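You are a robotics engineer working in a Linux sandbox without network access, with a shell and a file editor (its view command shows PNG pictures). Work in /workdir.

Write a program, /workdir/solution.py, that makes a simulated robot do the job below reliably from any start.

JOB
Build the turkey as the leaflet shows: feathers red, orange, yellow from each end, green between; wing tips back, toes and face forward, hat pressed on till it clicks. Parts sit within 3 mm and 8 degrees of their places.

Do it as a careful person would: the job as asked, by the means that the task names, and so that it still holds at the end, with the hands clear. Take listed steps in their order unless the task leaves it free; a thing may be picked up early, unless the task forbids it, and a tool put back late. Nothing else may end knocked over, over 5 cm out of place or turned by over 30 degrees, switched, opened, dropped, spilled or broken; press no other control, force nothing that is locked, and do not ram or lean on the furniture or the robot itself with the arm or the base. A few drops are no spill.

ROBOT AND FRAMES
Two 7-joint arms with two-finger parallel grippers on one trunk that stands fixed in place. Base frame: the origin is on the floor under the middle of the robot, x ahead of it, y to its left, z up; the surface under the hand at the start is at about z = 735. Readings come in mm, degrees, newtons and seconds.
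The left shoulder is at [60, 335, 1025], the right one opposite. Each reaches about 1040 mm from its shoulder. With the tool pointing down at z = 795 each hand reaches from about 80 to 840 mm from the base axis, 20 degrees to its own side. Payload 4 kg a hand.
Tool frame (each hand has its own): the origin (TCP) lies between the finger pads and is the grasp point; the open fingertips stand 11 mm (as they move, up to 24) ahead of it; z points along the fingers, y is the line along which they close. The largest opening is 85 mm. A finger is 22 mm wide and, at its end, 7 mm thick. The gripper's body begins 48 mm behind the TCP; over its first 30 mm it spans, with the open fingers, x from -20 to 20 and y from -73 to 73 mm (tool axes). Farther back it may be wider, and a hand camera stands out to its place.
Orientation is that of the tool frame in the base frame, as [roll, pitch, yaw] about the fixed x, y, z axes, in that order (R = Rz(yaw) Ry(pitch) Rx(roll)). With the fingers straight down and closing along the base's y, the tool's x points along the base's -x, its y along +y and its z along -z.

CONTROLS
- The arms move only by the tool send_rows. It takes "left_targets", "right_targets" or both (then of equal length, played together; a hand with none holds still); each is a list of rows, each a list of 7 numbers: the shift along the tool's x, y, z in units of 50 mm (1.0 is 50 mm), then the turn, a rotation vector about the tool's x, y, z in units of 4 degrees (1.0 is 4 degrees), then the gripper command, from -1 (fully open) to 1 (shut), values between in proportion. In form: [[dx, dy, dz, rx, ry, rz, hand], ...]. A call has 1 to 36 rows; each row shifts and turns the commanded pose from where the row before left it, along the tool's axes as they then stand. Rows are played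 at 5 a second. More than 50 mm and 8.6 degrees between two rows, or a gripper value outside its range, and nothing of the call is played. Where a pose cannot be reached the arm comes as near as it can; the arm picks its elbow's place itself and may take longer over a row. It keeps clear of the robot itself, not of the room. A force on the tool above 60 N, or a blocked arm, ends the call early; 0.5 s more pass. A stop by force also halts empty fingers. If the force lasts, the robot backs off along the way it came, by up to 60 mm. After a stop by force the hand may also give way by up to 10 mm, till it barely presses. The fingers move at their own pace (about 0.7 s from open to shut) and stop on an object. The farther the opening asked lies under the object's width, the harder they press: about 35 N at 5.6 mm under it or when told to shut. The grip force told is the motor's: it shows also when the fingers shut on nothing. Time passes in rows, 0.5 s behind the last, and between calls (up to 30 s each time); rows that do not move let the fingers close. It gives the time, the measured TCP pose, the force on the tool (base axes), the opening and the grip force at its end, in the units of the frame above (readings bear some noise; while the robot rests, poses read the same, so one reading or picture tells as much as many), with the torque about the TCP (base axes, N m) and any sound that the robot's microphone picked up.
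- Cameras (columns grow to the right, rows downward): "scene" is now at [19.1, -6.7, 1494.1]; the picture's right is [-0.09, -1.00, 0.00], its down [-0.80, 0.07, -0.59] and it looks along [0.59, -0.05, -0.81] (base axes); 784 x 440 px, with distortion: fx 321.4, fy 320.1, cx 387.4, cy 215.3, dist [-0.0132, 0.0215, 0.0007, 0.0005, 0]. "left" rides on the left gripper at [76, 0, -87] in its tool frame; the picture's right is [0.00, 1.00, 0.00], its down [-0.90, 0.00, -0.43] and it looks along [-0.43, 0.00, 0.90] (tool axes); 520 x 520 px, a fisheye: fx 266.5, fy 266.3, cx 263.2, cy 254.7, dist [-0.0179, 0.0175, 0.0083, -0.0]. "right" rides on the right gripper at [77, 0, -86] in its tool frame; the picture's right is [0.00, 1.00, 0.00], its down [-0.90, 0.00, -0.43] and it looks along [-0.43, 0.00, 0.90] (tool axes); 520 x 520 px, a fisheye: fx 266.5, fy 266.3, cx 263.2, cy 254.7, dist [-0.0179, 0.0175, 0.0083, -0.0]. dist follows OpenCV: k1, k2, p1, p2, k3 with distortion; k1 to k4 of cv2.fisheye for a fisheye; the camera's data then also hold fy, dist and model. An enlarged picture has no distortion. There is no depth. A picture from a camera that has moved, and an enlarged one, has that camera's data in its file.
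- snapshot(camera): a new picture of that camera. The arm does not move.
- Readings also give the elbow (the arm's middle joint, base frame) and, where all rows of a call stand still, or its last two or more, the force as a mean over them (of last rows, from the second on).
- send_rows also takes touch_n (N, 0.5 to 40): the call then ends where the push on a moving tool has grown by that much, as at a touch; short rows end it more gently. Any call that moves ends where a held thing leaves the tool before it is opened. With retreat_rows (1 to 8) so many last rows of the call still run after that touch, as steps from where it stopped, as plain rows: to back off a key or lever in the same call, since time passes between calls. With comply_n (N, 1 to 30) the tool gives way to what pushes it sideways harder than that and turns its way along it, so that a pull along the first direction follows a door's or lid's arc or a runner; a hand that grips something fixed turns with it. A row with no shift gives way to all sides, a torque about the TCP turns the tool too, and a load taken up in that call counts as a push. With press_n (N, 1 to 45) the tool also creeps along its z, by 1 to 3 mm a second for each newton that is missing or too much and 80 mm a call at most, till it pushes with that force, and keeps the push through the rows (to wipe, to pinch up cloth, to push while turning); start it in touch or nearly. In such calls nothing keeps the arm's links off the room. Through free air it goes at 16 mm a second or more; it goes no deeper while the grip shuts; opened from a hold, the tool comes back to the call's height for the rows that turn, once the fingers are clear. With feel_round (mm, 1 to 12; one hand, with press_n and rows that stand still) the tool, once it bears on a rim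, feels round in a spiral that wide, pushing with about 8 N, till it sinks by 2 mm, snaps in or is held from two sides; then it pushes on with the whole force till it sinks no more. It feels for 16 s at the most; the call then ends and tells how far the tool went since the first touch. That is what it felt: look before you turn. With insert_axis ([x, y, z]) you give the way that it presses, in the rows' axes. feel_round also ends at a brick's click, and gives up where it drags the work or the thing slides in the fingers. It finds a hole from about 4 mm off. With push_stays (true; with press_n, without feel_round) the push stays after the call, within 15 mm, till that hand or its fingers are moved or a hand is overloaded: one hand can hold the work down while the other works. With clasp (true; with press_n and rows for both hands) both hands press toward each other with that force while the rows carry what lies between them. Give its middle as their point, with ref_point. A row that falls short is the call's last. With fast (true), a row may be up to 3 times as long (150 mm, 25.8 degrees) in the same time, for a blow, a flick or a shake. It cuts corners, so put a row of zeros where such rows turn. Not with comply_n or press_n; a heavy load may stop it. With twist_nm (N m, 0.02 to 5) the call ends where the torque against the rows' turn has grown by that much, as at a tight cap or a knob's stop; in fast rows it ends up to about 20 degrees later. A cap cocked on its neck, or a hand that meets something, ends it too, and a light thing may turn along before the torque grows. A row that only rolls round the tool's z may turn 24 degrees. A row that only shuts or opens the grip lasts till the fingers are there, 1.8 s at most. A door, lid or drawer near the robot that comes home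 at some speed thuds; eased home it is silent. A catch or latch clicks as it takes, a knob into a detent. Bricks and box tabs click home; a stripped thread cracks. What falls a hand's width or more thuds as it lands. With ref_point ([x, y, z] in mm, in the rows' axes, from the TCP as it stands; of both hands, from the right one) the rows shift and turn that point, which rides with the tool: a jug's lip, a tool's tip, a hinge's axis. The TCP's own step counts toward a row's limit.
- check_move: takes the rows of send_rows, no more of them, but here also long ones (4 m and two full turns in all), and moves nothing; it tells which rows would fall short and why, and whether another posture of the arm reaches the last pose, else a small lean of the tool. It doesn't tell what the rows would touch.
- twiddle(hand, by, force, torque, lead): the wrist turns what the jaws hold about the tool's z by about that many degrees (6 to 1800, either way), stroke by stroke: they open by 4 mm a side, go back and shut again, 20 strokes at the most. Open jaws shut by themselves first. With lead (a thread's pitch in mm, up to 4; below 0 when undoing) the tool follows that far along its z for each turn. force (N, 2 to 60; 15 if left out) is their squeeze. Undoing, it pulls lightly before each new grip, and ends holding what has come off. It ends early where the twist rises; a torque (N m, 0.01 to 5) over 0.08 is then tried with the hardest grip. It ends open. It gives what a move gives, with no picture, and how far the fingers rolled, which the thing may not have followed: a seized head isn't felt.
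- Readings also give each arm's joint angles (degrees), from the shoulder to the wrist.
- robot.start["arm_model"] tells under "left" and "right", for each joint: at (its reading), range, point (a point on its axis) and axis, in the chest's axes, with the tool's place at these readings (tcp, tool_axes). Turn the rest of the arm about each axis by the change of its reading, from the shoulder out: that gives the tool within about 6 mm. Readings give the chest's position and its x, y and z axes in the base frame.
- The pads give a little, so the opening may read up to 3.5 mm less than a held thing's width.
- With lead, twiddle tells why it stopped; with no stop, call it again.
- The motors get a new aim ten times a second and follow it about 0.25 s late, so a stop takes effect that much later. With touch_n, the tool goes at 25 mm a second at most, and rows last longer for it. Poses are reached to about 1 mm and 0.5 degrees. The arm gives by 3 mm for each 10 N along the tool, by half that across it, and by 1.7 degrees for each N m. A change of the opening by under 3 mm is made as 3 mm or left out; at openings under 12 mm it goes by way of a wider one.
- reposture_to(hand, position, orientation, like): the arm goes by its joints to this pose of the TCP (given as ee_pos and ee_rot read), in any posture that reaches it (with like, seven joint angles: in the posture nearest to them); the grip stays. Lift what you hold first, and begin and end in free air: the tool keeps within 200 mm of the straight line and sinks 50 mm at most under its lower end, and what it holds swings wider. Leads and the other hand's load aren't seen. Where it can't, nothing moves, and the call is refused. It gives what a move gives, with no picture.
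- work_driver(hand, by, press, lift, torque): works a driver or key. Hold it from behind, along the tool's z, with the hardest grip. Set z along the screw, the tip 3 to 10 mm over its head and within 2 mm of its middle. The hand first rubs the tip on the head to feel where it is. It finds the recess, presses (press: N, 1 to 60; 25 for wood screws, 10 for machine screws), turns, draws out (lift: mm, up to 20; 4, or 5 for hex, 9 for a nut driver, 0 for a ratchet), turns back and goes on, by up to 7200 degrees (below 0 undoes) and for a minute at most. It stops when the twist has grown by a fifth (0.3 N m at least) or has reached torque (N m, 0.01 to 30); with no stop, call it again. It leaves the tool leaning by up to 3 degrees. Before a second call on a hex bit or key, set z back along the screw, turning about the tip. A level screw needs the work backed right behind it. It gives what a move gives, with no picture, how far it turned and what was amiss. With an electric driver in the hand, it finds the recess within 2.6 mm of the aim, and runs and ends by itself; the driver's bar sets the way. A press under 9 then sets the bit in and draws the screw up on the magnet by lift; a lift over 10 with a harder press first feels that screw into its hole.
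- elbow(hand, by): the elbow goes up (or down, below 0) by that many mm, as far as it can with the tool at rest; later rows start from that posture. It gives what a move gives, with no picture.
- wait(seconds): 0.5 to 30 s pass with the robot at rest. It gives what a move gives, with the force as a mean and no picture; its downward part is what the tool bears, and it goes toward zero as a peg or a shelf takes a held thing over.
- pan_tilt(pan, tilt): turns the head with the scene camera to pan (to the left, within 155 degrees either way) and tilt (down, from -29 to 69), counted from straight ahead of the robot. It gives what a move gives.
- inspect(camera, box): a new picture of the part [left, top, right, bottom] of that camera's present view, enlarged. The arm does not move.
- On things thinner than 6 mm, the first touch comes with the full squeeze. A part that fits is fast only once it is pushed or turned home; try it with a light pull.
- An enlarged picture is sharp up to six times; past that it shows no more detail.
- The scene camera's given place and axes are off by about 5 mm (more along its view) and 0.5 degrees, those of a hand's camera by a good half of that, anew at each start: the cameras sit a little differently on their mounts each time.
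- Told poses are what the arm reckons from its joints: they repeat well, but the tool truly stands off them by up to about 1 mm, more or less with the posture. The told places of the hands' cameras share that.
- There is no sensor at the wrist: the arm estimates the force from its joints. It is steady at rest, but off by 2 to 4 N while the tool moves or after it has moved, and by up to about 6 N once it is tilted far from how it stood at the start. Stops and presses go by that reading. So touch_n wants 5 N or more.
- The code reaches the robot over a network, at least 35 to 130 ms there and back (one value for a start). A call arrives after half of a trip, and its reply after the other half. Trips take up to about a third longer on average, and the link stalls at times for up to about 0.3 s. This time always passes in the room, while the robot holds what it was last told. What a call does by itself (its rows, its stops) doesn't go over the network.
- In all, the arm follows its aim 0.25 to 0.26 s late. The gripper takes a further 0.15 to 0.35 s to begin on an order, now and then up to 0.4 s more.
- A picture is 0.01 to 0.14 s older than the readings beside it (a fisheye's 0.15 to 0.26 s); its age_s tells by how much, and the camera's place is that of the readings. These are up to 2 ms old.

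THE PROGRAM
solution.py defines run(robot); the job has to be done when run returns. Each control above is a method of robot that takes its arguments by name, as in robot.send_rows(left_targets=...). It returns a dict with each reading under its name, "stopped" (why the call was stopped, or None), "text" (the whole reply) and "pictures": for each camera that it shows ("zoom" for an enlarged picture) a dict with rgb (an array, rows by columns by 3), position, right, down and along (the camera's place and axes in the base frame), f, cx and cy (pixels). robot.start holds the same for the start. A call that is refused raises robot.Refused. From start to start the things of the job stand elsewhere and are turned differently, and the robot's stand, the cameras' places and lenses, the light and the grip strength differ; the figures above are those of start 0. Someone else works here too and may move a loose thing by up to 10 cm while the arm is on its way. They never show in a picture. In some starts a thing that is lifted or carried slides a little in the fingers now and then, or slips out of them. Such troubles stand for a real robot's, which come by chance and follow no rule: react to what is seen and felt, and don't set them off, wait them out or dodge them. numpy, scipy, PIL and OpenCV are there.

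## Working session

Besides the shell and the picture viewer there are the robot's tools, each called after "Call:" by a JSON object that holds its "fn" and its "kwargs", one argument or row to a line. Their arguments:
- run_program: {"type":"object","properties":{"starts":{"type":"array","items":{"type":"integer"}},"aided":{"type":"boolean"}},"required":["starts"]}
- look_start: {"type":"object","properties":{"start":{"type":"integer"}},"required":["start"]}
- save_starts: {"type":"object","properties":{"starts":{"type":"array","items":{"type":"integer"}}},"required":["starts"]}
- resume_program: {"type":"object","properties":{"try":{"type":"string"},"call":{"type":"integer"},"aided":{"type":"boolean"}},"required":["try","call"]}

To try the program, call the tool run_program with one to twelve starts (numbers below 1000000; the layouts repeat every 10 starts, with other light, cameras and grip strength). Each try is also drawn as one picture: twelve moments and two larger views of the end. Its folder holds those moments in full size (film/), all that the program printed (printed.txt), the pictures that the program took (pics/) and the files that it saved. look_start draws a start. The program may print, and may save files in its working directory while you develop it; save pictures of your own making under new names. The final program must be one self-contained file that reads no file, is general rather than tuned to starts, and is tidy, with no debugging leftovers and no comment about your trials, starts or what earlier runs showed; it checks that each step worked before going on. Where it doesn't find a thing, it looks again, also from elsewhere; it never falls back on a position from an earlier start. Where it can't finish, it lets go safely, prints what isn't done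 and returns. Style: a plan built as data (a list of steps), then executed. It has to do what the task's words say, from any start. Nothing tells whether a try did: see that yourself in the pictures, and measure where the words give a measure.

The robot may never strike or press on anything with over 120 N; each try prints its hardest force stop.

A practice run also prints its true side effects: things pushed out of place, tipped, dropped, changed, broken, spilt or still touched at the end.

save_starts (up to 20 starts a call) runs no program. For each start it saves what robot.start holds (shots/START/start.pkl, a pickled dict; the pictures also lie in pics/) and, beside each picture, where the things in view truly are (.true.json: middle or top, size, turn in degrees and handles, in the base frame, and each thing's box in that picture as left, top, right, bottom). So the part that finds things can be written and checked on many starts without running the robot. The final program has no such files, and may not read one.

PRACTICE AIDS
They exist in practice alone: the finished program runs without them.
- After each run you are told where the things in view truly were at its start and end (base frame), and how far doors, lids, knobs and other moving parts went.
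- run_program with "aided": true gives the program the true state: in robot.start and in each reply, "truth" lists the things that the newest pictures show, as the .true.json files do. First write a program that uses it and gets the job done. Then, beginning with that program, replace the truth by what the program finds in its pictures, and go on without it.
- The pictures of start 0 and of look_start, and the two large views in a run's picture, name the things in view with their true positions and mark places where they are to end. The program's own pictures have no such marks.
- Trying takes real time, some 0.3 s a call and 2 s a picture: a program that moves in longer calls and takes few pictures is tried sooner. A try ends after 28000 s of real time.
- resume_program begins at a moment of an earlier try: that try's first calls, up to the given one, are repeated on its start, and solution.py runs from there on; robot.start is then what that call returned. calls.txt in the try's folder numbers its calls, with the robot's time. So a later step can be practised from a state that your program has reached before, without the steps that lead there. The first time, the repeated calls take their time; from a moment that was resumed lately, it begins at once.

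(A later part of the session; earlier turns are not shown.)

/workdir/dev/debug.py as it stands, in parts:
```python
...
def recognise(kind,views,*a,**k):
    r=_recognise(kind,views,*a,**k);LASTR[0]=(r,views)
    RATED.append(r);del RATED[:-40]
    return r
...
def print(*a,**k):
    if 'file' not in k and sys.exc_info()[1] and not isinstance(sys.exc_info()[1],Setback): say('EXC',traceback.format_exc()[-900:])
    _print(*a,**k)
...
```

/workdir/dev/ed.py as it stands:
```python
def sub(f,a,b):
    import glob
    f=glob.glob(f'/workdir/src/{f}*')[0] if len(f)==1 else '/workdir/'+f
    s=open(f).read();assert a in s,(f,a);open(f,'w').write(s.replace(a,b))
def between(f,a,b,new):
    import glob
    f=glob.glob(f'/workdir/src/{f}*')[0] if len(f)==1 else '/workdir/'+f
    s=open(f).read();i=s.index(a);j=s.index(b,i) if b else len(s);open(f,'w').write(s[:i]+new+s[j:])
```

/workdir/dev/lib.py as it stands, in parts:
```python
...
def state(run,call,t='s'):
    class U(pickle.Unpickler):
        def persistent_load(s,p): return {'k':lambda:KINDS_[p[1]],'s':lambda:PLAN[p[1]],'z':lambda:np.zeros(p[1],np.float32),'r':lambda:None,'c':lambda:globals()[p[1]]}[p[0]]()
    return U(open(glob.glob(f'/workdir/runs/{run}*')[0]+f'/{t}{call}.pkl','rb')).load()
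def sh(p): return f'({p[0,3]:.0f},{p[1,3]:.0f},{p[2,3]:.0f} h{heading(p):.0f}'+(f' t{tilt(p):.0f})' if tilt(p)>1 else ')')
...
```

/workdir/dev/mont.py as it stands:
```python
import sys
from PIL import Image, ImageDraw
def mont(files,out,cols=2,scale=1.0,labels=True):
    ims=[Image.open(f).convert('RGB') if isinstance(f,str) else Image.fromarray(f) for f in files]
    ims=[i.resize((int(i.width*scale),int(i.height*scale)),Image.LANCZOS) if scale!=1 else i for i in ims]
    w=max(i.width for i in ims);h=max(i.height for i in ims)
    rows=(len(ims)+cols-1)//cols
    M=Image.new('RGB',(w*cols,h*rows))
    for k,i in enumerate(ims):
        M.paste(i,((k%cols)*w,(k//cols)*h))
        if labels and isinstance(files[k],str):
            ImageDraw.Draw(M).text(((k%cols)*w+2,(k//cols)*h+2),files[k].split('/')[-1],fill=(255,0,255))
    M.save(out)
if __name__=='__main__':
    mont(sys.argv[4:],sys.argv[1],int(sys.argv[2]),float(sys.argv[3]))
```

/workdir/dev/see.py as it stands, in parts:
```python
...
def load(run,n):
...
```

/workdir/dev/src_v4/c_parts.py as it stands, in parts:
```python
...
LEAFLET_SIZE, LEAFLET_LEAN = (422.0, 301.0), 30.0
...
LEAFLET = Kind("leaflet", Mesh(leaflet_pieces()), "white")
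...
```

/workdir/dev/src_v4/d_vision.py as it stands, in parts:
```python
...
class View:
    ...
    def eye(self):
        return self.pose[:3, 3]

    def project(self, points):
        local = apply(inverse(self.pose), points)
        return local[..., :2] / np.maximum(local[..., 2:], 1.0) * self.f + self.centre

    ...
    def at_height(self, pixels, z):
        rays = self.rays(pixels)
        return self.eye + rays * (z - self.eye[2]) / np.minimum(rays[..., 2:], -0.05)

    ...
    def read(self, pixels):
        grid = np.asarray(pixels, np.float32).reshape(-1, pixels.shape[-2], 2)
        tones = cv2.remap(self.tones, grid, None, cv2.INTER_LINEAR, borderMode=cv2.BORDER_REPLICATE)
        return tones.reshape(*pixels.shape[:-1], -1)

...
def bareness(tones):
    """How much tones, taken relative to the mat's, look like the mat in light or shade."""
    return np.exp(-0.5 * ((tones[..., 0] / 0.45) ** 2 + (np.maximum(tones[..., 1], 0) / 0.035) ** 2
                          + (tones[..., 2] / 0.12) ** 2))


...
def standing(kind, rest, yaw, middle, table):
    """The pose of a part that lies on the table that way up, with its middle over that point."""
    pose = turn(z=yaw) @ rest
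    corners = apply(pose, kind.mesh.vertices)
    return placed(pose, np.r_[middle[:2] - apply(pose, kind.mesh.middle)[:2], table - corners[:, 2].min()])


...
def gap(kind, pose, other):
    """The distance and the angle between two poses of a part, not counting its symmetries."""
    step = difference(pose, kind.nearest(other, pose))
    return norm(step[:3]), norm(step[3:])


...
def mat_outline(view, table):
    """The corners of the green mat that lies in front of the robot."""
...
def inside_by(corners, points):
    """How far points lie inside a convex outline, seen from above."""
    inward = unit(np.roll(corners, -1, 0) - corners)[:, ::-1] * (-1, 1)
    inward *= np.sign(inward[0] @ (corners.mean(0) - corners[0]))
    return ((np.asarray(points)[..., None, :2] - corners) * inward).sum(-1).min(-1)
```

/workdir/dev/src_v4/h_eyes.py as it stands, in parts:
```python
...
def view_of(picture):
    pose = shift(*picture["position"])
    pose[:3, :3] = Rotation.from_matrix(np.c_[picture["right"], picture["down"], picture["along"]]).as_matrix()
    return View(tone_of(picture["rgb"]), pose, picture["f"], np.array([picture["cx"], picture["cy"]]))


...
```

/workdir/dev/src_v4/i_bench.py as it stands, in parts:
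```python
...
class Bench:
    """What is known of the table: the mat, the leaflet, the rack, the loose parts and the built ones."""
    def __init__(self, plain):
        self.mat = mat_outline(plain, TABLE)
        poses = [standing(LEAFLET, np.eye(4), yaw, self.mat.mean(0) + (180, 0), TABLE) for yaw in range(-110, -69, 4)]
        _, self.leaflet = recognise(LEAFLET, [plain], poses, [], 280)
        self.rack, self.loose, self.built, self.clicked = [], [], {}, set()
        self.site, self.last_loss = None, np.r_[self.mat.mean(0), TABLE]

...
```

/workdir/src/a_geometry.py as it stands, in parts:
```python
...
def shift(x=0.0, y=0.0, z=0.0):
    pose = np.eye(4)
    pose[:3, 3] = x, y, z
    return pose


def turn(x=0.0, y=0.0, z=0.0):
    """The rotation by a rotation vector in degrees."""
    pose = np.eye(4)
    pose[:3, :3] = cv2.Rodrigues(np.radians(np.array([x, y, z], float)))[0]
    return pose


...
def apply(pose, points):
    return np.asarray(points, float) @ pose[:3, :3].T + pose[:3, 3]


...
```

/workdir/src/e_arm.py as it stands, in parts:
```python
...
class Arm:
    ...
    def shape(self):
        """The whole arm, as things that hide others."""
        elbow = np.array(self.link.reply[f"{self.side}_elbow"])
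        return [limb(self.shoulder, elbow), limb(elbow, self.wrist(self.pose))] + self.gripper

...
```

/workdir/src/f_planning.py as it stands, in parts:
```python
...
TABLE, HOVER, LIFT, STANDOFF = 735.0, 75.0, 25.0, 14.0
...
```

View /workdir/dev/m.png

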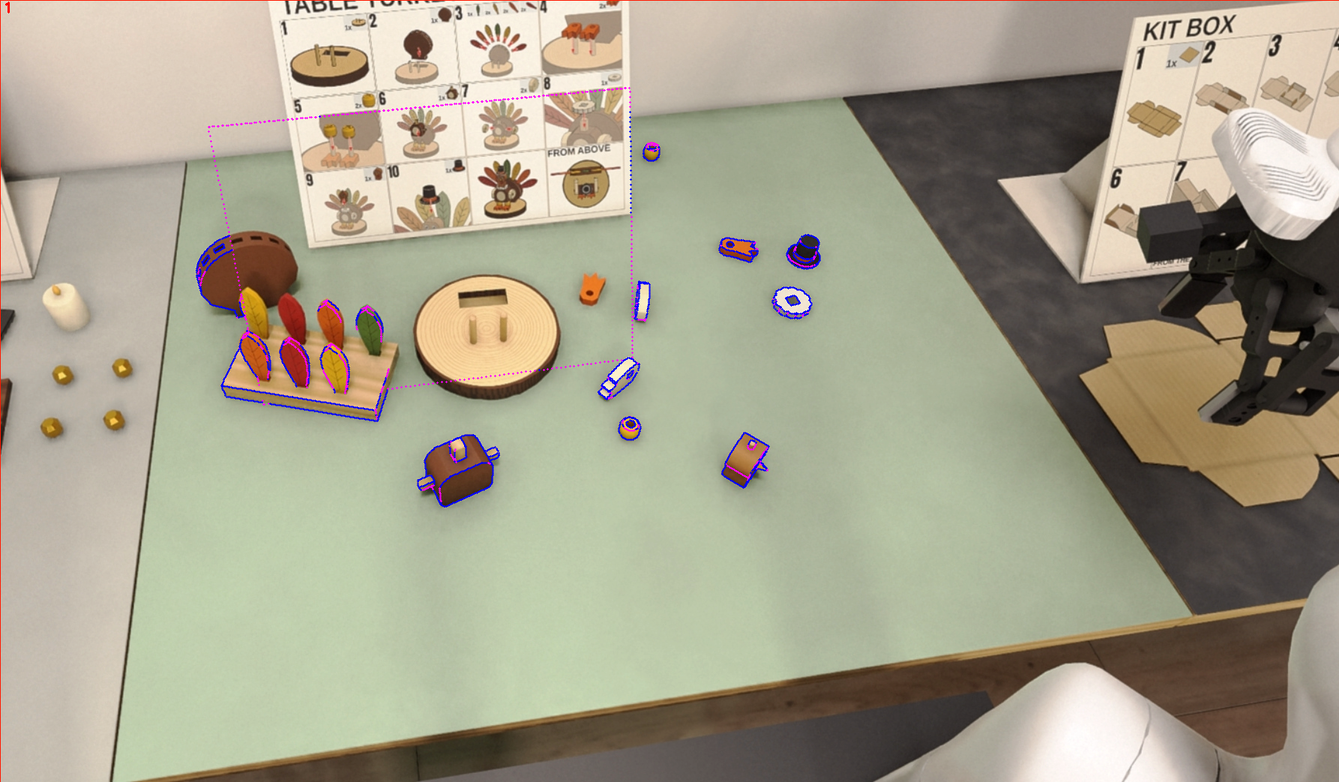

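```bash
cd /workdir && cat src/d_vision.py; grep -n -A8 "^LEAFLET" src/c_parts.py
```

```text
# ----------------------------------------------------------------------------- matching models to pictures

MAT = tone_of(COLOURS["mat"])
HUE_WEIGHT = np.array([1.0, 3.0, 2.0], np.float32)
SEARCH = 13


@dataclass(eq=False)
class View:
    """A picture without distortion; spread tells how far its camera may be from the given pose."""
    tones: np.ndarray
    pose: np.ndarray
    f: float
    centre: np.ndarray
    spread: tuple = (0.01,) * 6

    @property
    def eye(self):
        return self.pose[:3, 3]

    def project(self, points):
        local = apply(inverse(self.pose), points)
        return local[..., :2] / np.maximum(local[..., 2:], 1.0) * self.f + self.centre

    def rays(self, pixels):
        flat = (np.asarray(pixels) - self.centre) / self.f
        return unit(np.concatenate([flat, np.ones_like(flat[..., :1])], -1)) @ self.pose[:3, :3].T

    def at_height(self, pixels, z):
        rays = self.rays(pixels)
        return self.eye + rays * (z - self.eye[2]) / np.minimum(rays[..., 2:], -0.05)

    def scale_at(self, point):
        return self.f / max(apply(inverse(self.pose), point)[2], 40.0)

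    def shows(self, pixels, margin=3):
        return ((pixels > margin) & (pixels < np.array(self.tones.shape[1::-1]) - 1 - margin)).all(-1)

    def grid(self, stride=1):
        return np.stack(np.meshgrid(*(np.arange(0.0, n, stride) for n in self.tones.shape[1::-1])), -1)

    def read(self, pixels):
        grid = np.asarray(pixels, np.float32).reshape(-1, pixels.shape[-2], 2)
        tones = cv2.remap(self.tones, grid, None, cv2.INTER_LINEAR, borderMode=cv2.BORDER_REPLICATE)
        return tones.reshape(*pixels.shape[:-1], -1)

    def around(self, point, radius, scale):
        """The part of the picture round a point, at no more than that many pixels per mm."""
        size = np.array(self.tones.shape[1::-1])
        middle, half = self.project(point), 1.3 * radius * self.scale_at(point)
        low = np.clip(middle - half, 0, size - 16).astype(int)
        high = np.clip(middle + half, low + 16, size).astype(int)
        factor = min(scale / self.scale_at(point), 1.0)
        factor = max(factor, 4 / (high - low).min())
        tones = cv2.resize(self.tones[low[1]:high[1], low[0]:high[0]], None, fx=factor, fy=factor,
                           interpolation=cv2.INTER_AREA)
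        return View(cv2.GaussianBlur(tones, (0, 0), 0.8), self.pose, self.f * factor,
                    (self.centre - low + 0.5) * factor - 0.5, self.spread)


def trace(eye, rays, scene):
    """What should show along these rays: its depth, which thing of the scene it is, and its tone."""
    depth, owner, tones = np.full(len(rays), np.inf), np.full(len(rays), -1), np.tile(MAT, (len(rays), 1))
    for index, thing in enumerate(scene):
        mesh, axes = thing.kind.mesh, thing.pose[:3, :3]
        met, face = mesh.depths((eye - thing.pose[:3, 3]) @ axes, rays @ axes)
        nearer = met < depth
        if nearer.any():
            depth[nearer], owner[nearer], tones[nearer] = met[nearer], index, mesh.tones[face[nearer]]
            tones[nearer, 0] -= 0.3 * (1 - np.maximum(mesh.normals[face[nearer]] @ axes[2], -0.5))
    return depth, owner, tones


def cast(view, pixels, scene):
    return trace(view.eye, view.rays(pixels), scene)


@dataclass
class Edges:
    """Points on the edges of a thing that a view should show, and the change of tone across each."""
    points: np.ndarray
    pixels: np.ndarray
    normals: np.ndarray
    contrast: np.ndarray
    weights: np.ndarray


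def edges_of(thing, view, scene, most=260):
    mesh = thing.kind.mesh
    ends = mesh.vertices[mesh.edges]
    facing = ((apply(inverse(thing.pose), view.eye) - ends[:, :1]) * mesh.normals[mesh.sides]).sum(2) > 0
    shown = (facing[:, 0] != facing[:, 1]) | (facing.all(1) & (mesh.rims | mesh.creases))
    ends = apply(thing.pose, ends[shown])
    spans = np.diff(view.project(ends), axis=1)[:, 0]
    lengths = np.minimum(norm(spans), 1500.0)
    marks = np.arange(1.0, lengths.sum(), 2.0)
    edge = np.searchsorted(np.cumsum(lengths), marks)
    share = (np.cumsum(lengths)[edge] - marks) / lengths[edge]
    points = ends[edge, 1] + (ends[edge, 0] - ends[edge, 1]) * share[:, None]
    chosen = np.flatnonzero(view.shows(view.project(points)))
    stride = math.ceil(len(chosen) / most) or 1
    points, edge = points[chosen[::stride]], edge[chosen[::stride]]
    pixels, normals = view.project(points), unit(spans[edge])[:, ::-1] * (-1, 1)
    depth, _, tones = cast(view, np.concatenate([pixels, pixels + 1.5 * normals, pixels - 1.5 * normals]), scene)
    _, ahead, behind = np.split(tones, 3)
    contrast = np.nan_to_num(ahead - behind) * HUE_WEIGHT
    weights = np.clip(norm(contrast) / 0.3, 0.3, 1.0) * np.where(mesh.rough[shown][edge], 0.1, 1.0)
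    weights *= 2.0 * stride / view.scale_at(thing.middle)
    free = depth[:len(points)] > norm(points - view.eye) - 0.6
    return Edges(points[free], pixels[free], normals[free], contrast[free], weights[free])


def edge_peaks(edges, view, reach):
    """Looks across each edge for steps of tone: where they lie, in pixels, and how well they suit."""
    steps = np.arange(-reach - 3.0, reach + 4)
    across = edges.pixels[:, None] + steps[:, None] * edges.normals[:, None]
    along = edges.normals[:, None, ::-1] * (-1.5, 1.5)
    line = (view.read(across - along) + view.read(across) + view.read(across + along)) / 3
    slope = norm(line[:, 3:-1] - line[:, 1:-3])
    before, peak, after = slope[:, :-2], slope[:, 1:-1], slope[:, 2:]
    places = steps[3:-3] + 0.5 * (before - after) / np.minimum(before - 2 * peak + after, -1e-6)
    change = (line[:, 5:-1] - line[:, 1:-5]) * HUE_WEIGHT
    expected = np.repeat(edges.contrast[:, None], change.shape[1], 1)
    expected[..., 0] += np.clip(change[..., 0] - expected[..., 0], -0.25, 0.25)
    agreement = np.maximum((unit(change) * unit(expected)).sum(2), 0)
    suits = agreement ** 3 * np.minimum(norm(change) / (0.3 * norm(expected) + 1e-6), 1)
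    found = (peak > before) & (peak >= after) & view.shows(across[:, 3:-3], 1)
    return np.where(found, places, 0), np.where(found, suits * peak ** 2 / (peak ** 2 + 0.04 ** 2), 0)


@dataclass(eq=False)
class Play:
    """Things that may be off together, by about spread: mm along and degrees about the frame's axes."""
    things: list
    frame: np.ndarray
    spread: tuple


def levers(frame, points, gradients):
    """How the pixels across the edges follow a nudge of a frame that carries the points."""
    gradients = gradients @ frame[:3, :3]
    return np.c_[gradients, np.radians(np.cross(apply(inverse(frame), points), gradients))]


def fit(views, plays, scene, reaches=(8.0, 3.0, 1.2)):
    """Moves things and cameras till the edges of the models lie on those of the pictures."""
    things = list(dict.fromkeys(thing for play in plays for thing in play.things))
    stiffness = np.concatenate([item.spread for item in plays + views]) ** -2.0
    total = np.zeros(len(stiffness))
    for reach in reaches:
        rows = []
        for (index, whole), thing in itertools.product(enumerate(views, len(plays)), things):
            view = whole.around(thing.middle, thing.kind.mesh.radius + 2 * reach, (SEARCH - 2) / reach)
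            edges = edges_of(thing, view, scene)
            if not len(edges.points):
                continue
            local = apply(inverse(view.pose), edges.points)
            gradients = np.c_[edges.normals, -(edges.normals * local[:, :2]).sum(1) / local[:, 2]]
            gradients = gradients * view.f / local[:, 2:] @ view.pose[:3, :3].T
            slopes = np.zeros((len(local), len(total) // 6, 6))
            slopes[:, index] = -levers(view.pose, edges.points, gradients)
            for k, play in enumerate(plays):
                if thing in play.things:
                    slopes[:, k] = levers(play.frame, edges.points, gradients)
            scale = view.scale_at(thing.middle)
            rows.append((slopes.reshape(len(local), -1), *edge_peaks(edges, view, SEARCH), edges.weights / 6,
                         np.full(len(local), min(reach * scale, SEARCH)),
                         np.full(len(local), math.hypot(0.35, 0.12 * scale))))
        if not rows:
            return
        slopes, places, suits, weights, radii, noise = (np.concatenate(column) for column in zip(*rows))
        step = np.zeros(len(total))
        for narrowing in np.geomspace(0.6, 0.15, 12):
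            width = np.maximum(radii * narrowing, 0.8)
            pulls = suits * np.exp(-0.5 * ((places - (slopes @ step)[:, None]) / width[:, None]) ** 2)
            trust = weights / (pulls.sum(1) + 0.15) / (noise ** 2 + (0.2 * width) ** 2)
            step = np.linalg.solve(slopes.T * (trust * pulls.sum(1)) @ slopes + np.diag(stiffness),
                                   slopes.T @ (trust * (pulls * places).sum(1)) - stiffness * total)
        total += step
        for play, vector in zip(plays, step.reshape(-1, 6)):
            motion = play.frame @ nudge(vector) @ np.linalg.inv(play.frame)
            play.frame = motion @ play.frame
            for thing in play.things:
                thing.pose = motion @ thing.pose
        for view, vector in zip(views, step.reshape(-1, 6)[len(plays):]):
            view.pose = view.pose @ nudge(vector)


def evidence(thing, views, scene, slack=0.6):
    """How many mm of the thing's edges the pictures confirm, and how many they should show."""
    confirmed = expected = 0.0
    for whole in views:
        view = whole.around(thing.middle, thing.kind.mesh.radius + 5, 2 / slack)
        edges = edges_of(thing, view, scene)
        if len(edges.points):
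            places, suits = edge_peaks(edges, view, 4)
            width = max(slack * view.scale_at(thing.middle), 1.0)
            confirmed += edges.weights @ (suits * np.exp(-0.5 * (places / width) ** 2)).max(1)
            expected += edges.weights.sum()
    return confirmed, expected


def support(thing, views, scene, slack=0.6):
    """The share of the thing's visible edges that the pictures confirm."""
    confirmed, expected = evidence(thing, views, scene, slack)
    return confirmed / (expected + 8)


def steady(views):
    return [replace(view, spread=(0.01,) * 6) for view in views]


def refit(thing, views, scene, frame, spread):
    """Fits a thing anew from starts all round its pose; moves it, and says so, if one turns out clearly better."""
    first, free = thing.pose, np.array(spread) > 2
    kick, slide = 1.2 * np.diag(spread)[free], np.r_[-frame[2, :3], 0, 0, 0] * free
    results = [(support(thing, views, scene) + 0.05, first)]
    for ring in (np.r_[np.outer((0, 7, 13), slide), kick, -kick], np.r_[[19 * slide], 2 * kick, -2 * kick]):
        for start in ring:
            thing.pose = frame @ nudge(start) @ inverse(frame) @ first
            fit(steady(views), [Play([thing], frame @ nudge(start), spread)], scene, (6, 3, 1.2))
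            results.append((support(thing, views, scene) - 0.002 * norm(start), thing.pose))
        rating, thing.pose = max(results, key=lambda result: result[0])
        if rating > 0.62:
            break
    return thing.pose is not first


def likeness(tones, expected):
    """How well tones, taken relative to the mat's, suit the expected ones."""
    tolerance = np.array([0.3, 0.05, 0.05]) + np.array([0.15, 0.2, 0.2]) * abs(expected)
    return np.exp(-0.5 * (((tones - expected) / tolerance) ** 2).sum(-1))


def bareness(tones):
    """How much tones, taken relative to the mat's, look like the mat in light or shade."""
    return np.exp(-0.5 * ((tones[..., 0] / 0.45) ** 2 + (np.maximum(tones[..., 1], 0) / 0.035) ** 2
                          + (tones[..., 2] / 0.12) ** 2))


def colouring(thing, whole, scene):
    """How well the picture's colours suit the thing's faces."""
    view = whole.around(thing.middle, thing.kind.mesh.radius, 30 / thing.kind.mesh.radius)
    pixels = view.grid(2).reshape(-1, 2)
    _, owner, tones = cast(view, pixels, scene)
    own = (owner == scene.index(thing)) & ~np.isnan(tones[:, 0])
    if own.sum() < 8 or own.all():
        return 0.0
    misfit = view.read(pixels) - tones
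    light = np.nanmedian(misfit[owner < 0] if (owner < 0).sum() > 20 else misfit, 0)
    seen, expected = tones[own] + misfit[own] - light - MAT, tones[own] - MAT
    in_glare = expected * (1, 0.7, 0.7) + (0.25, 0, 0)
    return np.maximum(likeness(seen, expected), 0.7 * likeness(seen, in_glare)).mean()


def standing(kind, rest, yaw, middle, table):
    """The pose of a part that lies on the table that way up, with its middle over that point."""
    pose = turn(z=yaw) @ rest
    corners = apply(pose, kind.mesh.vertices)
    return placed(pose, np.r_[middle[:2] - apply(pose, kind.mesh.middle)[:2], table - corners[:, 2].min()])


def proposals(kind, whole, poses, scene, reach):
    """Slides the model over the picture from each of the poses; gives the best poses first."""
    middle = apply(poses[0], kind.mesh.middle)
    view = whole.around(middle, kind.mesh.radius + reach, max(26 / kind.mesh.radius, 0.3))
    slopes = np.stack(np.gradient(cv2.GaussianBlur(view.tones * HUE_WEIGHT, (0, 0), 1.0), axis=(1, 0)), -2)
    slopes = slopes.reshape(*slopes.shape[:2], 6)
    span = math.ceil(reach * view.scale_at(middle))
    slopes = np.pad(slopes / (norm(slopes)[..., None] + 0.04), ((span, span), (span, span), (0, 0)))
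    windows = np.lib.stride_tricks.sliding_window_view(slopes.astype(np.float32), (2 * span + 1,) * 2, (0, 1))
    results = []
    for pose in poses:
        thing = Thing(kind, pose)
        edges = edges_of(thing, view, scene + [thing], 120)
        sure = edges.contrast / np.maximum(norm(edges.contrast), 0.25)[:, None] * edges.weights[:, None]
        wanted = (edges.normals[:, :, None] * sure[:, None]).reshape(-1, 6)
        columns, rows = np.round(edges.pixels).astype(int).T
        scores = np.tensordot(wanted.astype(np.float32), windows[rows, columns], 2)
        offset = np.array(np.unravel_index(scores.argmax(), scores.shape))[::-1] - span
        spot = view.at_height(view.project(thing.middle) + offset, thing.middle[2])
        results.append((scores.max() / (norm(wanted).sum() + 0.3 * kind.mesh.radius),
                        shift(*(spot - thing.middle)) @ pose))
    return [pose for _, pose in sorted(results, key=lambda result: -result[0])]


def gap(kind, pose, other):
    """The distance and the angle between two poses of a part, not counting its symmetries."""
    step = difference(pose, kind.nearest(other, pose))
    return norm(step[:3]), norm(step[3:])


def recognise(kind, views, poses, scene, reach, tries=4, may_lean=False):
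    """The best match for a part near the given poses, and its rating between 0 and 1."""
    def rated(thing):
        things = scene + [thing]
        colours = np.mean([colouring(thing, view, things) for view in views])
        return support(thing, views, things, 0.8) * colours ** 0.5, thing

    starts, results, views = [], [], steady(views)
    for pose in proposals(kind, views[0], poses, scene, reach):
        if len(starts) < tries and all(max(gap(kind, pose, other)) > 25 for other in starts):
            starts.append(pose)
    reaches = min(kind.mesh.radius / 5, 12.0), 3.0, 1.5
    for pose in starts:
        thing = Thing(kind, pose)
        fit(views, [Play([thing], shift(*thing.middle), (5, 5, 0.1, 0.1, 0.1, 10))], scene + [thing], reaches)
        tell_apart(thing, views, scene + [thing])
        results.append(rated(thing))
        if may_lean:
            thing = Thing(kind, thing.pose)
            fit(views, [Play([thing], shift(*thing.middle), (6, 6, 6, 12, 12, 12))], scene + [thing], (10, 6, 3, 1.5))
            results.append((rated(thing)[0] - 0.06, thing))
    return max(results, key=lambda result: result[0])


def faces_away(thing, views, scene):
    """Whether the pale marks of a thing's face show where its back should be, or not where they should."""
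    turned = [Thing(item.kind, item.pose @ turn(z=180)) if item is thing else item for item in scene]
    votes = 0.0
    for whole in views:
        view = whole.around(thing.middle, thing.kind.mesh.radius, 1.5)
        pixels = view.grid().reshape(-1, 2)
        (_, owner, tones), (_, other_owner, other_tones) = (cast(view, pixels, things) for things in (scene, turned))
        own = (owner == scene.index(thing)) & (owner == other_owner)
        misfit, change = (view.tones.reshape(-1, 3) - tones)[own, 1], (other_tones - tones)[own, 1]
        if (abs(change) < 0.02).any():
            misfit -= np.median(misfit[abs(change) < 0.02])
            votes += change @ (misfit - 0.5 * change - 0.15 * abs(change))
    return votes > 0.2


def tell_apart(thing, views, scene):
    """Of the poses in which a thing has the same outline, gives it the one that its face or its hole shows."""
    if thing.kind.has_face and faces_away(thing, views, scene):
        thing.pose = thing.pose @ turn(z=180)
    if thing.kind.lookalikes:
        first, results = thing.pose, [(support(thing, views, scene) + 0.02, thing.pose)]
        for angle in thing.kind.lookalikes:
            thing.pose = first @ turn(z=angle)
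            results.append((support(thing, views, scene), thing.pose))
        thing.pose = max(results, key=lambda result: result[0])[1]


def sightings(kind, view, scene, table, allowed, most, on_things=False):
    """Spots where the picture has a blot of the part's colour that no known thing explains, best first."""
    middle = view.at_height(np.array(view.tones.shape[1::-1]) / 2, table)
    small = view.around(middle, 1e4, 7 / min(kind.mesh.radius, 30))
    radius, pixels = kind.mesh.radius * small.scale_at(middle), small.grid()
    depth, _, expected = (column.reshape(*pixels.shape[:2], -1) for column in cast(small, pixels.reshape(-1, 2), scene))
    ground = np.where(np.isfinite(depth), small.eye + small.rays(pixels) * np.minimum(depth, 1e4),
                      small.at_height(pixels, table))
    clear = cv2.dilate(np.isfinite(depth).astype(np.uint8), None) == 0
    open_ground = clear & allowed(ground)
    if not open_ground.any():
        return []
    mat = overall = np.median(small.tones[open_ground], 0)
    for _ in range(2):
        bare = (bareness(small.tones - mat) * open_ground)[..., None]
        sums = cv2.GaussianBlur(np.dstack([small.tones * bare, bare]), (0, 0), 14)
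        mat = (sums[..., :3] + 0.01 * overall) / (sums[..., 3:] + 0.01)
    strange = (1 - bareness(small.tones - mat)) * allowed(ground)
    explained = cv2.dilate(np.nan_to_num(likeness(small.tones - mat, expected - MAT), nan=1.0), None)
    strange *= np.where(clear, 1.0, on_things * (1 - explained) ** 3 * (ground[..., 2] < table + 150))
    colour = strange * likeness(small.tones - mat, tone_of(COLOURS[kind.colour]) - MAT - (0.1, 0, 0))
    heat = cv2.GaussianBlur(colour, (0, 0), 0.4 * radius) - cv2.GaussianBlur(colour, (0, 0), radius)
    peaks = (heat == cv2.dilate(heat, np.ones((int(radius) | 1,) * 2))) & (heat > 0.01)
    return ground[peaks][np.argsort(-heat[peaks])[:most]]


def mat_outline(view, table):
    """The corners of the green mat that lies in front of the robot."""
    ahead = np.array([(x, y, table) for x in range(350, 700, 10) for y in range(-400, 150, 10)], float)
    mat = np.median(view.read(view.project(ahead)), 0)
    mask = (bareness(cv2.GaussianBlur(view.tones, (0, 0), 1.5) - mat) > 0.3).astype(np.uint8)
    mask = cv2.morphologyEx(mask, cv2.MORPH_OPEN, np.ones((7, 7), np.uint8))
    border = max(cv2.findContours(mask, cv2.RETR_EXTERNAL, cv2.CHAIN_APPROX_NONE)[0], key=cv2.contourArea)
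    return cv2.boxPoints(cv2.minAreaRect(view.at_height(border[:, 0], table)[:, :2].astype(np.float32)))


def inside_by(corners, points):
    """How far points lie inside a convex outline, seen from above."""
    inward = unit(np.roll(corners, -1, 0) - corners)[:, ::-1] * (-1, 1)
    inward *= np.sign(inward[0] @ (corners.mean(0) - corners[0]))
    return ((np.asarray(points)[..., None, :2] - corners) * inward).sum(-1).min(-1)


9:LEAFLET_SIZE, LEAFLET_LEAN = (422.0, 301.0), 30.0
10-
11-
12-def socket(index):
13-    """The axes of a socket of the tail block, with their origin in the middle of the fan."""
14-    return shift(z=FAN_CENTRE) @ turn(y=(3 - index) * FAN_STEP)
15-
16-
17-def log_pieces():
--
191:LEAFLET = Kind("leaflet", Mesh(leaflet_pieces()), "white")
192-
193-
194-@dataclass(eq=False)
195-class Thing:
196-    kind: Kind
197-    pose: np.ndarray
198-
199-    @property
```

```bash
cd /workdir && grep -n -A14 "^def leaflet_pieces" src/c_parts.py; sed -n 1,8p src/c_parts.py; grep -n -B1 -A8 "^COLOURS" src/b_mesh.py; ls runs/028_start20/pics | head -8; ls shots | tr '\n' ' '; python - <<'EOF'
exec(open('/workdir/dev/lib.py').read())
for n in range(10):
    m=pickle.load(open(f'dev/mat{n}.pkl','rb'))
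    print(n,[sh(p) for k,p in pickle.load(open(f'dev/lay{n}.pkl','rb')) if k=='leaflet'],m.mean(0),m.min(0),m.max(0))
EOF
cat runs/028_start20/pics/*scene*.json | head -c 900
```

```text
94:def leaflet_pieces():
95-    width, height = LEAFLET_SIZE
96-    return [moved(box((-width / 2, 0, 0), (width / 2, 2, height), "white"), turn(-LEAFLET_LEAN))]
97-
98-
99-def spun(count, flip=None):
100-    """The poses that leave a shape as it was: turns about z, and each of them turned over."""
101-    turns = [turn(z=360 * k / count) for k in range(count)]
102-    return turns + ([pose @ shift(z=flip) @ turn(y=180) for pose in turns] if flip else [])
103-
104-
105-@dataclass
106-class Pinch:
107-    """A line through two opposite faces of a part, and how far the fingertips may reach past it, best first."""
108-    centre: tuple
# ----------------------------------------------------------------------------- the kit
# Each part stands on z = 0 and faces -y, as it does in the finished turkey.

LOG_TOP, PEG_X, PEG_Y, SLOT_Y, SLOT_DEPTH = 22.0, 17.0, -17.7, 46.3, 12.0
FAN_CENTRE, FAN_RADIUS, FAN_STEP, SOCKET_DEPTH = 52.0, 56.0, 22.0, 16.0
RACK_TOP, RACK_FLOOR = 21.0, 5.0
RACK_SLOTS = [(-44, -28), (0, -28), (44, -28), (-66, 28), (-22, 28), (22, 28), (66, 28)]
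FEATHER_COLOURS = ["red", "orange", "yellow", "green", "yellow", "orange", "red"]
3-UNKNOWN = (math.nan,) * 3
4:COLOURS = {"mat": (172, 190, 160), "disc": (234, 211, 158), "wood": (210, 175, 115), "bark": (96, 72, 51),
5-           "brown": (127, 82, 55), "tan": (171, 122, 68), "cream": (223, 215, 180), "white": (220, 219, 206),
6-           "red": (170, 50, 38), "orange": (208, 106, 38), "yellow": (222, 182, 45), "green": (98, 128, 55),
7-           "black": (50, 48, 45), "steel": (120, 120, 115), "hole": (55, 31, 19), "shade": (130, 122, 99),
8-           "ochre": (110, 80, 15), "rust": (110, 45, 12), "any": UNKNOWN}
9-TONE_AXES = np.array([[1 / 3, 1 / 3, 1 / 3], [0.7, -0.7, 0.0], [0.25, 0.25, -0.5]], np.float32)
10-
11-
12-def tone_of(rgb):
000_left.json
000_left.png
000_right.json
000_right.png
000_scene.json
000_scene.png
006_scene.json
006_scene.png
0 1 10 11 12 13 14 15 16 17 18 19 2 3 4 5 6 7 8 9 0 ['(801,-100,736 h-90)'] [ 608.27 -203.21] [ 206.42 -690.21] [1010.12  283.79]
1 ['(789,18,743 h-91)'] [620.38 -47.54] [ 202.99 -544.78] [1037.77  449.69]
2 ['(835,148,739 h-90)'] [663.73  22.09] [ 251.47 -539.04] [1075.98  583.21]
3 ['(766,136,739 h-90)'] [614.24 -31.68] [ 199.38 -531.94] [1029.09  468.58]
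4 ['(776,1,739 h-89)'] [ 611.61 -111.43] [ 201.58 -605.26] [1021.64  382.4 ]
5 ['(868,-112,739 h-92)'] [ 715.93 -186.52] [ 304.15 -650.57] [1127.71  277.53]
6 ['(783,21,735 h-91)'] [607.45 -70.97] [ 196.45 -580.91] [1018.44  438.97]
7 ['(827,-17,736 h-89)'] [ 650.84 -107.94] [ 245.01 -600.29] [1056.67  384.41]
8 ['(886,-48,738 h-88)'] [ 710.05 -160.41] [ 302.73 -650.12] [1117.37  329.31]
9 ['(793,46,733 h-90)'] [607.34 -52.92] [ 199.79 -542.  ] [1014.88  436.17]
{"position": [13.9, -6.9, 1488.1], "right": [-0.0989, -0.9951, 0.0], "down": [-0.8483, 0.0843, -0.5228], "along": [0.5203, -0.0517, -0.8524], "f": 334.8, "cx": 387.4, "cy": 215.3, "fy": 333.5, "dist": [-0.0132, 0.0215, 0.0007, 0.0005, 0], "model": "radial", "age_s": 0.038}{"position": [20.7, -10.7, 1496.6], "right": [-0.138, -0.9904, 0.0], "down": [-0.7794, 0.1086, -0.617], "along": [0.6111, -0.0852, -0.787], "f": 334.8, "cx": 387.4, "cy": 215.3, "fy": 333.5, "dist": [-0.0132, 0.0215, 0.0007, 0.0005, 0], "model": "radial", "age_s": 0.041}
```

```bash
cd /workdir && cat > dev/t_leaf.py <<'EOF'
exec(open('/workdir/dev/lib.py').read())
import re
def plains():
    seen=set()
    for d in sorted(glob.glob('runs/0[012]*_start*')):
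        n=int(d.split('start')[1])
        for f in sorted(glob.glob(d+'/pics/*_scene.json'))[:2]:
            first='000_' in f
            if (n,first) in seen: continue
            seen.add((n,first))
            p=json.load(open(f));p['rgb']=cv2.imread(f[:-4]+'png')[...,::-1].copy()
            if p['rgb'].shape[1]==784: yield n,first,view_of(p)
if sys.argv[0].endswith('t_leaf.py'):
  for n,first,plain in plains():
    if first and len(sys.argv)<2: continue
    true=[p for k,p in pickle.load(open(f'dev/lay{n%10}.pkl','rb')) if k=='leaflet'][0]
    mat=mat_outline(plain,TABLE);t=time.time()
    poses = [standing(LEAFLET, np.eye(4), yaw, mat.mean(0) + (180, 0), TABLE) for yaw in range(-110, -69, 4)]
    r0,l0=recognise(LEAFLET, [plain], poses, [], 280)
    R=[]
    for spot in itertools.product((160,280),(-240,-120,0,120,240)):
        poses = [standing(LEAFLET, np.eye(4), yaw, mat.mean(0) + spot, TABLE) for yaw in range(-102, -77, 6)]
        R.append(recognise(LEAFLET,[plain],poses,[],80,1))
    r1,l1=max(R,key=lambda m:m[0])
    wrong=max([r for r,l in R if gap(LEAFLET,l.pose,true)[0]>25],default=0)
    print(n,first,f'old {r0:.2f} err {gap(LEAFLET,l0.pose,true)[0]:.0f} | new {r1:.2f} err {gap(LEAFLET,l1.pose,true)[0]:.0f} wrong {wrong:.2f} hits {sum(gap(LEAFLET,l.pose,true)[0]<25 for r,l in R)} {time.time()-t:.1f}s mat {mat.min(0)} {mat.max(0)}')
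EOF
python dev/t_leaf.py
```

```text
2 False old 0.32 err 3 | new 0.32 err 4 wrong 0.15 hits 4 0.7s mat [ 249.86 -537.96] [1073.52  536.81]
4 False old 0.26 err 4 | new 0.26 err 4 wrong 0.17 hits 1 0.5s mat [ 201.98 -605.91] [1021.18  381.83]
0 False old 0.28 err 0 | new 0.28 err 0 wrong 0.18 hits 3 0.5s mat [ 207.1  -688.79] [1009.57  284.19]
5 False old 0.30 err 4 | new 0.30 err 4 wrong 0.18 hits 3 0.5s mat [ 303.92 -709.69] [1124.61  276.88]
6 False old 0.30 err 1 | new 0.30 err 1 wrong 0.15 hits 4 0.7s mat [ 195.19 -581.29] [1018.64  449.54]
7 False old 0.27 err 0 | new 0.27 err 0 wrong 0.14 hits 3 0.7s mat [ 245.   -599.93] [1057.21  391.84]
10 False old 0.32 err 11 | new 0.32 err 11 wrong 0.17 hits 2 0.7s mat [ 188.34 -693.57] [1007.97  296.58]
13 False old 0.27 err 23 | new 0.27 err 23 wrong 0.14 hits 4 0.7s mat [ 197.5  -551.94] [1011.25  427.59]
16 False old 0.37 err 10 | new 0.37 err 10 wrong 0.18 hits 4 0.6s mat [ 192.29 -588.64] [1016.48  428.95]
17 False old 0.35 err 19 | new 0.35 err 20 wrong 0.17 hits 4 0.6s mat [ 237.62 -587.06] [1050.59  395.91]
18 False old 0.32 err 5 | new 0.32 err 6 wrong 0.18 hits 2 0.6s mat [ 302.8  -646.64] [1111.19  329.02]
11 False old 0.34 err 16 | new 0.34 err 16 wrong 0.17 hits 4 0.6s mat [ 205.11 -546.34] [1017.37  440.4 ]
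12 False old 0.29 err 13 | new 0.29 err 13 wrong 0.13 hits 4 0.6s mat [ 247.56 -547.93] [1061.52  434.29]
14 False old 0.35 err 16 | new 0.34 err 16 wrong 0.19 hits 2 0.6s mat [ 198.75 -590.51] [1015.65  393.63]
15 False old 0.33 err 17 | new 0.33 err 17 wrong 0.17 hits 4 0.7s mat [ 303.22 -683.53] [1117.99  292.5 ]
19 False old 0.33 err 14 | new 0.33 err 15 wrong 0.19 hits 2 0.6s mat [ 209.82 -543.88] [1028.59  436.21]
28 False old 0.28 err 7 | new 0.28 err 7 wrong 0.18 hits 3 0.6s mat [ 301.37 -648.24] [1120.96  345.93]
20 False old 0.09 err 240 | new 0.24 err 4 wrong 0.18 hits 3 0.6s mat [ 199.74 -703.46] [1020.65  286.07]
21 False old 0.35 err 11 | new 0.35 err 11 wrong 0.18 hits 4 0.7s mat [ 206.24 -539.53] [1018.62  433.77]
25 False old 0.33 err 7 | new 0.33 err 7 wrong 0.19 hits 3 0.6s mat [ 300.79 -698.47] [1113.61  280.72]
27 False old 0.31 err 18 | new 0.31 err 18 wrong 0.15 hits 4 0.6s mat [ 246.38 -583.66] [1052.65  396.06]
```

```bash
cd /workdir && cat > /tmp/e.py <<'EOF'
from ed import *
between('d','def mat_outline(view, table):','def inside_by(','''def mat_mask(view, table):
    """The view with tones of 1 where it shows the green mat that lies in front of the robot, and of 0 elsewhere."""
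    ahead = np.array([(x, y, table) for x in range(350, 700, 10) for y in range(-400, 150, 10)], float)
    mat = np.median(view.read(view.project(ahead)), 0)
    return replace(view, tones=(bareness(cv2.GaussianBlur(view.tones, (0, 0), 1.5) - mat) > 0.3).astype(np.uint8))


def mat_outline(mask, table):
    solid = cv2.morphologyEx(mask.tones, cv2.MORPH_OPEN, np.ones((7, 7), np.uint8))
    border = max(cv2.findContours(solid, cv2.RETR_EXTERNAL, cv2.CHAIN_APPROX_NONE)[0], key=cv2.contourArea)
    return cv2.boxPoints(cv2.minAreaRect(mask.at_height(border[:, 0], table)[:, :2].astype(np.float32)))


def leaflet_pose(mask, outline, table):
    """The pose in which the leaflet's foot hides the mat while the mat shows all round it."""
    half, (low, high) = LEAFLET_SIZE[0] / 2, np.sort(outline, 0)[[0, -1]]
    plane = np.array(list(itertools.product(np.linspace(-half - 45, half + 45, 35), [0], range(-35, 90, 10))))
    outside = np.where((abs(plane[:, 0]) > half) | (plane[:, 2] < 0), 1, -1)
    spots = np.array(list(itertools.product(np.arange(low[0] + 300, high[0], 10), np.arange(low[1], high[1], 15), [table])))
    found = []
    for yaw in range(-110, -69, 4):
        scores = mask.read(mask.project(apply(turn(z=yaw) @ turn(-LEAFLET_LEAN), plane) + spots[:, None]))[..., 0] @ outside
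        found.append((scores.max(), shift(*spots[scores.argmax()]) @ turn(z=yaw)))
    return max(found, key=lambda match: match[0])[1]


''')
between('i','        self.mat = mat_outline(plain, TABLE)','        self.rack, self.loose, self.built','''        mask = mat_mask(plain, TABLE)
        self.mat = mat_outline(mask, TABLE)
        _, self.leaflet = recognise(LEAFLET, [plain], [leaflet_pose(mask, self.mat, TABLE)], [], 10)
''')
between('dev/t_leaf.py','    mat=mat_outline(plain',None,'''    t=time.time();mask=mat_mask(plain,TABLE);p=leaflet_pose(mask,mat_outline(mask,TABLE),TABLE);b=Bench(plain)
    print(n,first,sh(p),sh(b.leaflet.pose),f'err {gap(LEAFLET,p,true)[0]:.0f} {gap(LEAFLET,b.leaflet.pose,true)[0]:.0f} {time.time()-t:.1f}s')
''')
EOF
PYTHONPATH=dev python /tmp/e.py && python dev/t_leaf.py
```

```text
2 False (840,152,735 h-86) (839,148,735 h-90) err 7 5 1.9s
4 False (782,-6,735 h-90) (779,1,735 h-89) err 11 6 1.6s
0 False (807,-119,735 h-90) (802,-100,735 h-90) err 20 1 1.7s
5 False (874,-125,735 h-90) (871,-112,735 h-92) err 15 6 1.7s
6 False (785,4,735 h-90) (783,21,735 h-91) err 17 0 1.8s
7 False (835,-30,735 h-86) (828,-17,735 h-89) err 15 1 1.7s
10 False (798,-109,735 h-90) (791,-102,735 h-91) err 9 10 1.7s
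13 False (777,123,735 h-94) (767,113,735 h-91) err 18 23 1.6s
16 False (782,-4,735 h-90) (778,13,735 h-91) err 24 10 1.7s
17 False (818,-17,735 h-86) (813,-4,735 h-89) err 9 19 1.7s
18 False (883,-47,735 h-86) (881,-49,735 h-88) err 4 5 1.6s
11 False (795,9,735 h-94) (785,4,735 h-93) err 14 16 1.6s
12 False (838,127,735 h-90) (834,135,735 h-90) err 21 13 1.8s
14 False (779,9,735 h-90) (776,17,735 h-89) err 10 16 1.7s
15 False (873,-99,735 h-94) (869,-95,735 h-92) err 15 18 1.7s
19 False (810,41,735 h-90) (808,49,735 h-89) err 17 15 1.8s
28 False (891,-48,735 h-90) (883,-42,735 h-88) err 7 7 1.7s
20 False (810,-103,735 h-90) (804,-97,735 h-89) err 10 5 1.7s
21 False (786,15,735 h-90) (786,11,735 h-92) err 9 11 1.7s
25 False (871,-113,735 h-94) (867,-106,735 h-92) err 5 7 1.7s
27 False (826,-14,735 h-86) (827,1,735 h-89) err 3 18 1.7s
```

```bash
cd /workdir && cat > dev/t_j.py <<'EOF'
exec(open('/workdir/dev/lib.py').read())
import re
for run in sys.argv[1:]:
    print(run)
    for side in (0,1):
        o=[];last=None
        for c in sorted(int(re.findall(r's(\d+)\.pkl',f)[0]) for f in glob.glob(f'runs/{run}/s*.pkl')):
            B=state(run,c);a=B.arms[side];j=np.array(B.link.reply[a.side+'_joint angles'])
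            if last is None or abs(j-last).max()>1: o.append(f"{c}{'P' if a.parked else ''}:"+','.join(f'{x:.0f}' for x in j[:3]))
            last=j
        print(' ',a.side,' '.join(o))
EOF
python dev/t_j.py 028_start21 028_start25 028_start27 026_start11 027_start13 2>&1 | cut -c1-420
```

```text
028_start21
  left 13P:-31,2,12 61:56,43,12 78:42,47,-6 111:54,48,8 128:12,50,-4 163:72,56,50 197:46,46,41 216P:7,0,51 235:46,41,20 251:69,51,61 268P:63,-28,76 355:159,-49,143 381:158,-58,117 411P:-32,1,11 427:27,46,-44 445P:-46,2,-4
  right 13:-10,9,-40 46P:-61,2,-18 163:-6,56,3 197:-8,60,-16 216:46,17,37 235P:5,0,49 268:47,34,18 284:47,31,19 299:63,37,35 316:29,27,-9 333:41,24,8 355:54,29,17 381:62,25,35 411P:-28,1,16 445:6,35,-26
028_start25
  left 14P:-33,2,10 48P:58,-18,83 65:152,-58,114 85P:60,-25,78 105:133,-85,85 124P:78,-50,62 144:146,-67,88 183P:-24,1,19 201:38,32,24 216:15,33,-18 234:41,43,-3 256P:-30,1,13 344P:-26,1,17 369:-8,29,18 408:-1,33,4 427P:-26,1,17
  right 14:2,7,-26 48:42,49,5 65P:-22,1,22 85:14,33,12 105P:-21,1,23 124:29,31,1 144P:-16,1,27 183P:-46,2,-3 275:16,47,-41 292:27,51,-36 308:44,48,-20 325:18,43,-43 344:23,45,-43 369:31,47,-36 408:31,38,-24 427:25,45,-32 443:27,40,-39
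028_start27
  left 15P:-41,1,2 57:51,41,-1 72:49,51,11 91P:-19,1,24 109:18,53,8 129P:-28,1,15 148:40,47,30 167P:-4,0,39 185:54,48,38 200:57,48,39 216P:8,0,51 304:33,41,43 334P:-24,2,19 357:33,47,-40 375P:-42,2,0
  right 15:-14,9,-45 57P:-47,2,-5 91:-40,25,-24 109P:-60,2,-18 129:-38,23,-54 148P:-92,5,-53 167:-6,27,-38 185P:-62,2,-19 216:5,42,-42 233:3,38,-39 248:22,36,-22 263:26,34,-19 281:9,29,-34 304:20,32,-26 334P:-7,1,37 357:6,42,49 375:77,29,43 390:22,24,-13
026_start11
  left 15P:-28,1,15 60:54,43,8 85:14,58,34 115P:-26,1,17 149:51,49,2 167:10,51,-7 184:71,56,48 216:20,38,42 239P:-17,1,27 258:31,41,-10 274:38,44,-12 293:13,44,-24 310P:-37,2,5 342P:-39,2,4 429:-2,34,-4 464P:-40,2,3 486:4,41,-18 503:26,46,-45 536P:-41,2,2
  right 15:-10,9,-40 60P:-63,2,-21 115:25,34,-8 149P:-27,1,16 216P:-44,2,-2 239:24,14,10 258P:-15,1,28 310:31,34,-6 342:8,47,6 357:5,38,-41 372:24,37,-26 388:5,35,-44 405:6,31,-43 429:16,35,-39 464:6,50,-6 486:11,28,-37 503P:-47,2,-4 536:6,48,12 556:39,22,-24
027_start13
  left 14P:-29,1,13 43:56,39,9 59:59,44,28 88P:-49,2,-7 114:-5,38,-32 131:50,53,-24 163:6,41,-22 181:65,47,26 198:23,38,-23 213:35,39,-18 230:64,57,7 263P:-11,1,32 302P:-20,1,24 369P:-25,1,18 403:26,47,-11 418:29,48,-39 449P:-34,2,8 477P:-31,1,12 505P:-28,1,15 608:4,32,9 634:10,30,-8 651P:-28,1,15 682:24,44,12 713P:-77,3,-36 819P:-18,1,26
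  right 14:-12,9,-42 43P:-21,1,22 88P:-44,2,-2 263:31,40,-11 302:32,38,-9 335:42,57,12 369:33,51,-8 403P:-44,2,-1 449P:-34,1,9 477P:-55,2,-12 520:14,39,-37 537:27,37,-26 565:44,39,-16 585:23,24,-35 608:25,33,-30 634:21,25,-29 651:13,30,-38 682P:-44,2,-2 713:4,31,-52 819:-22,71,-40
```

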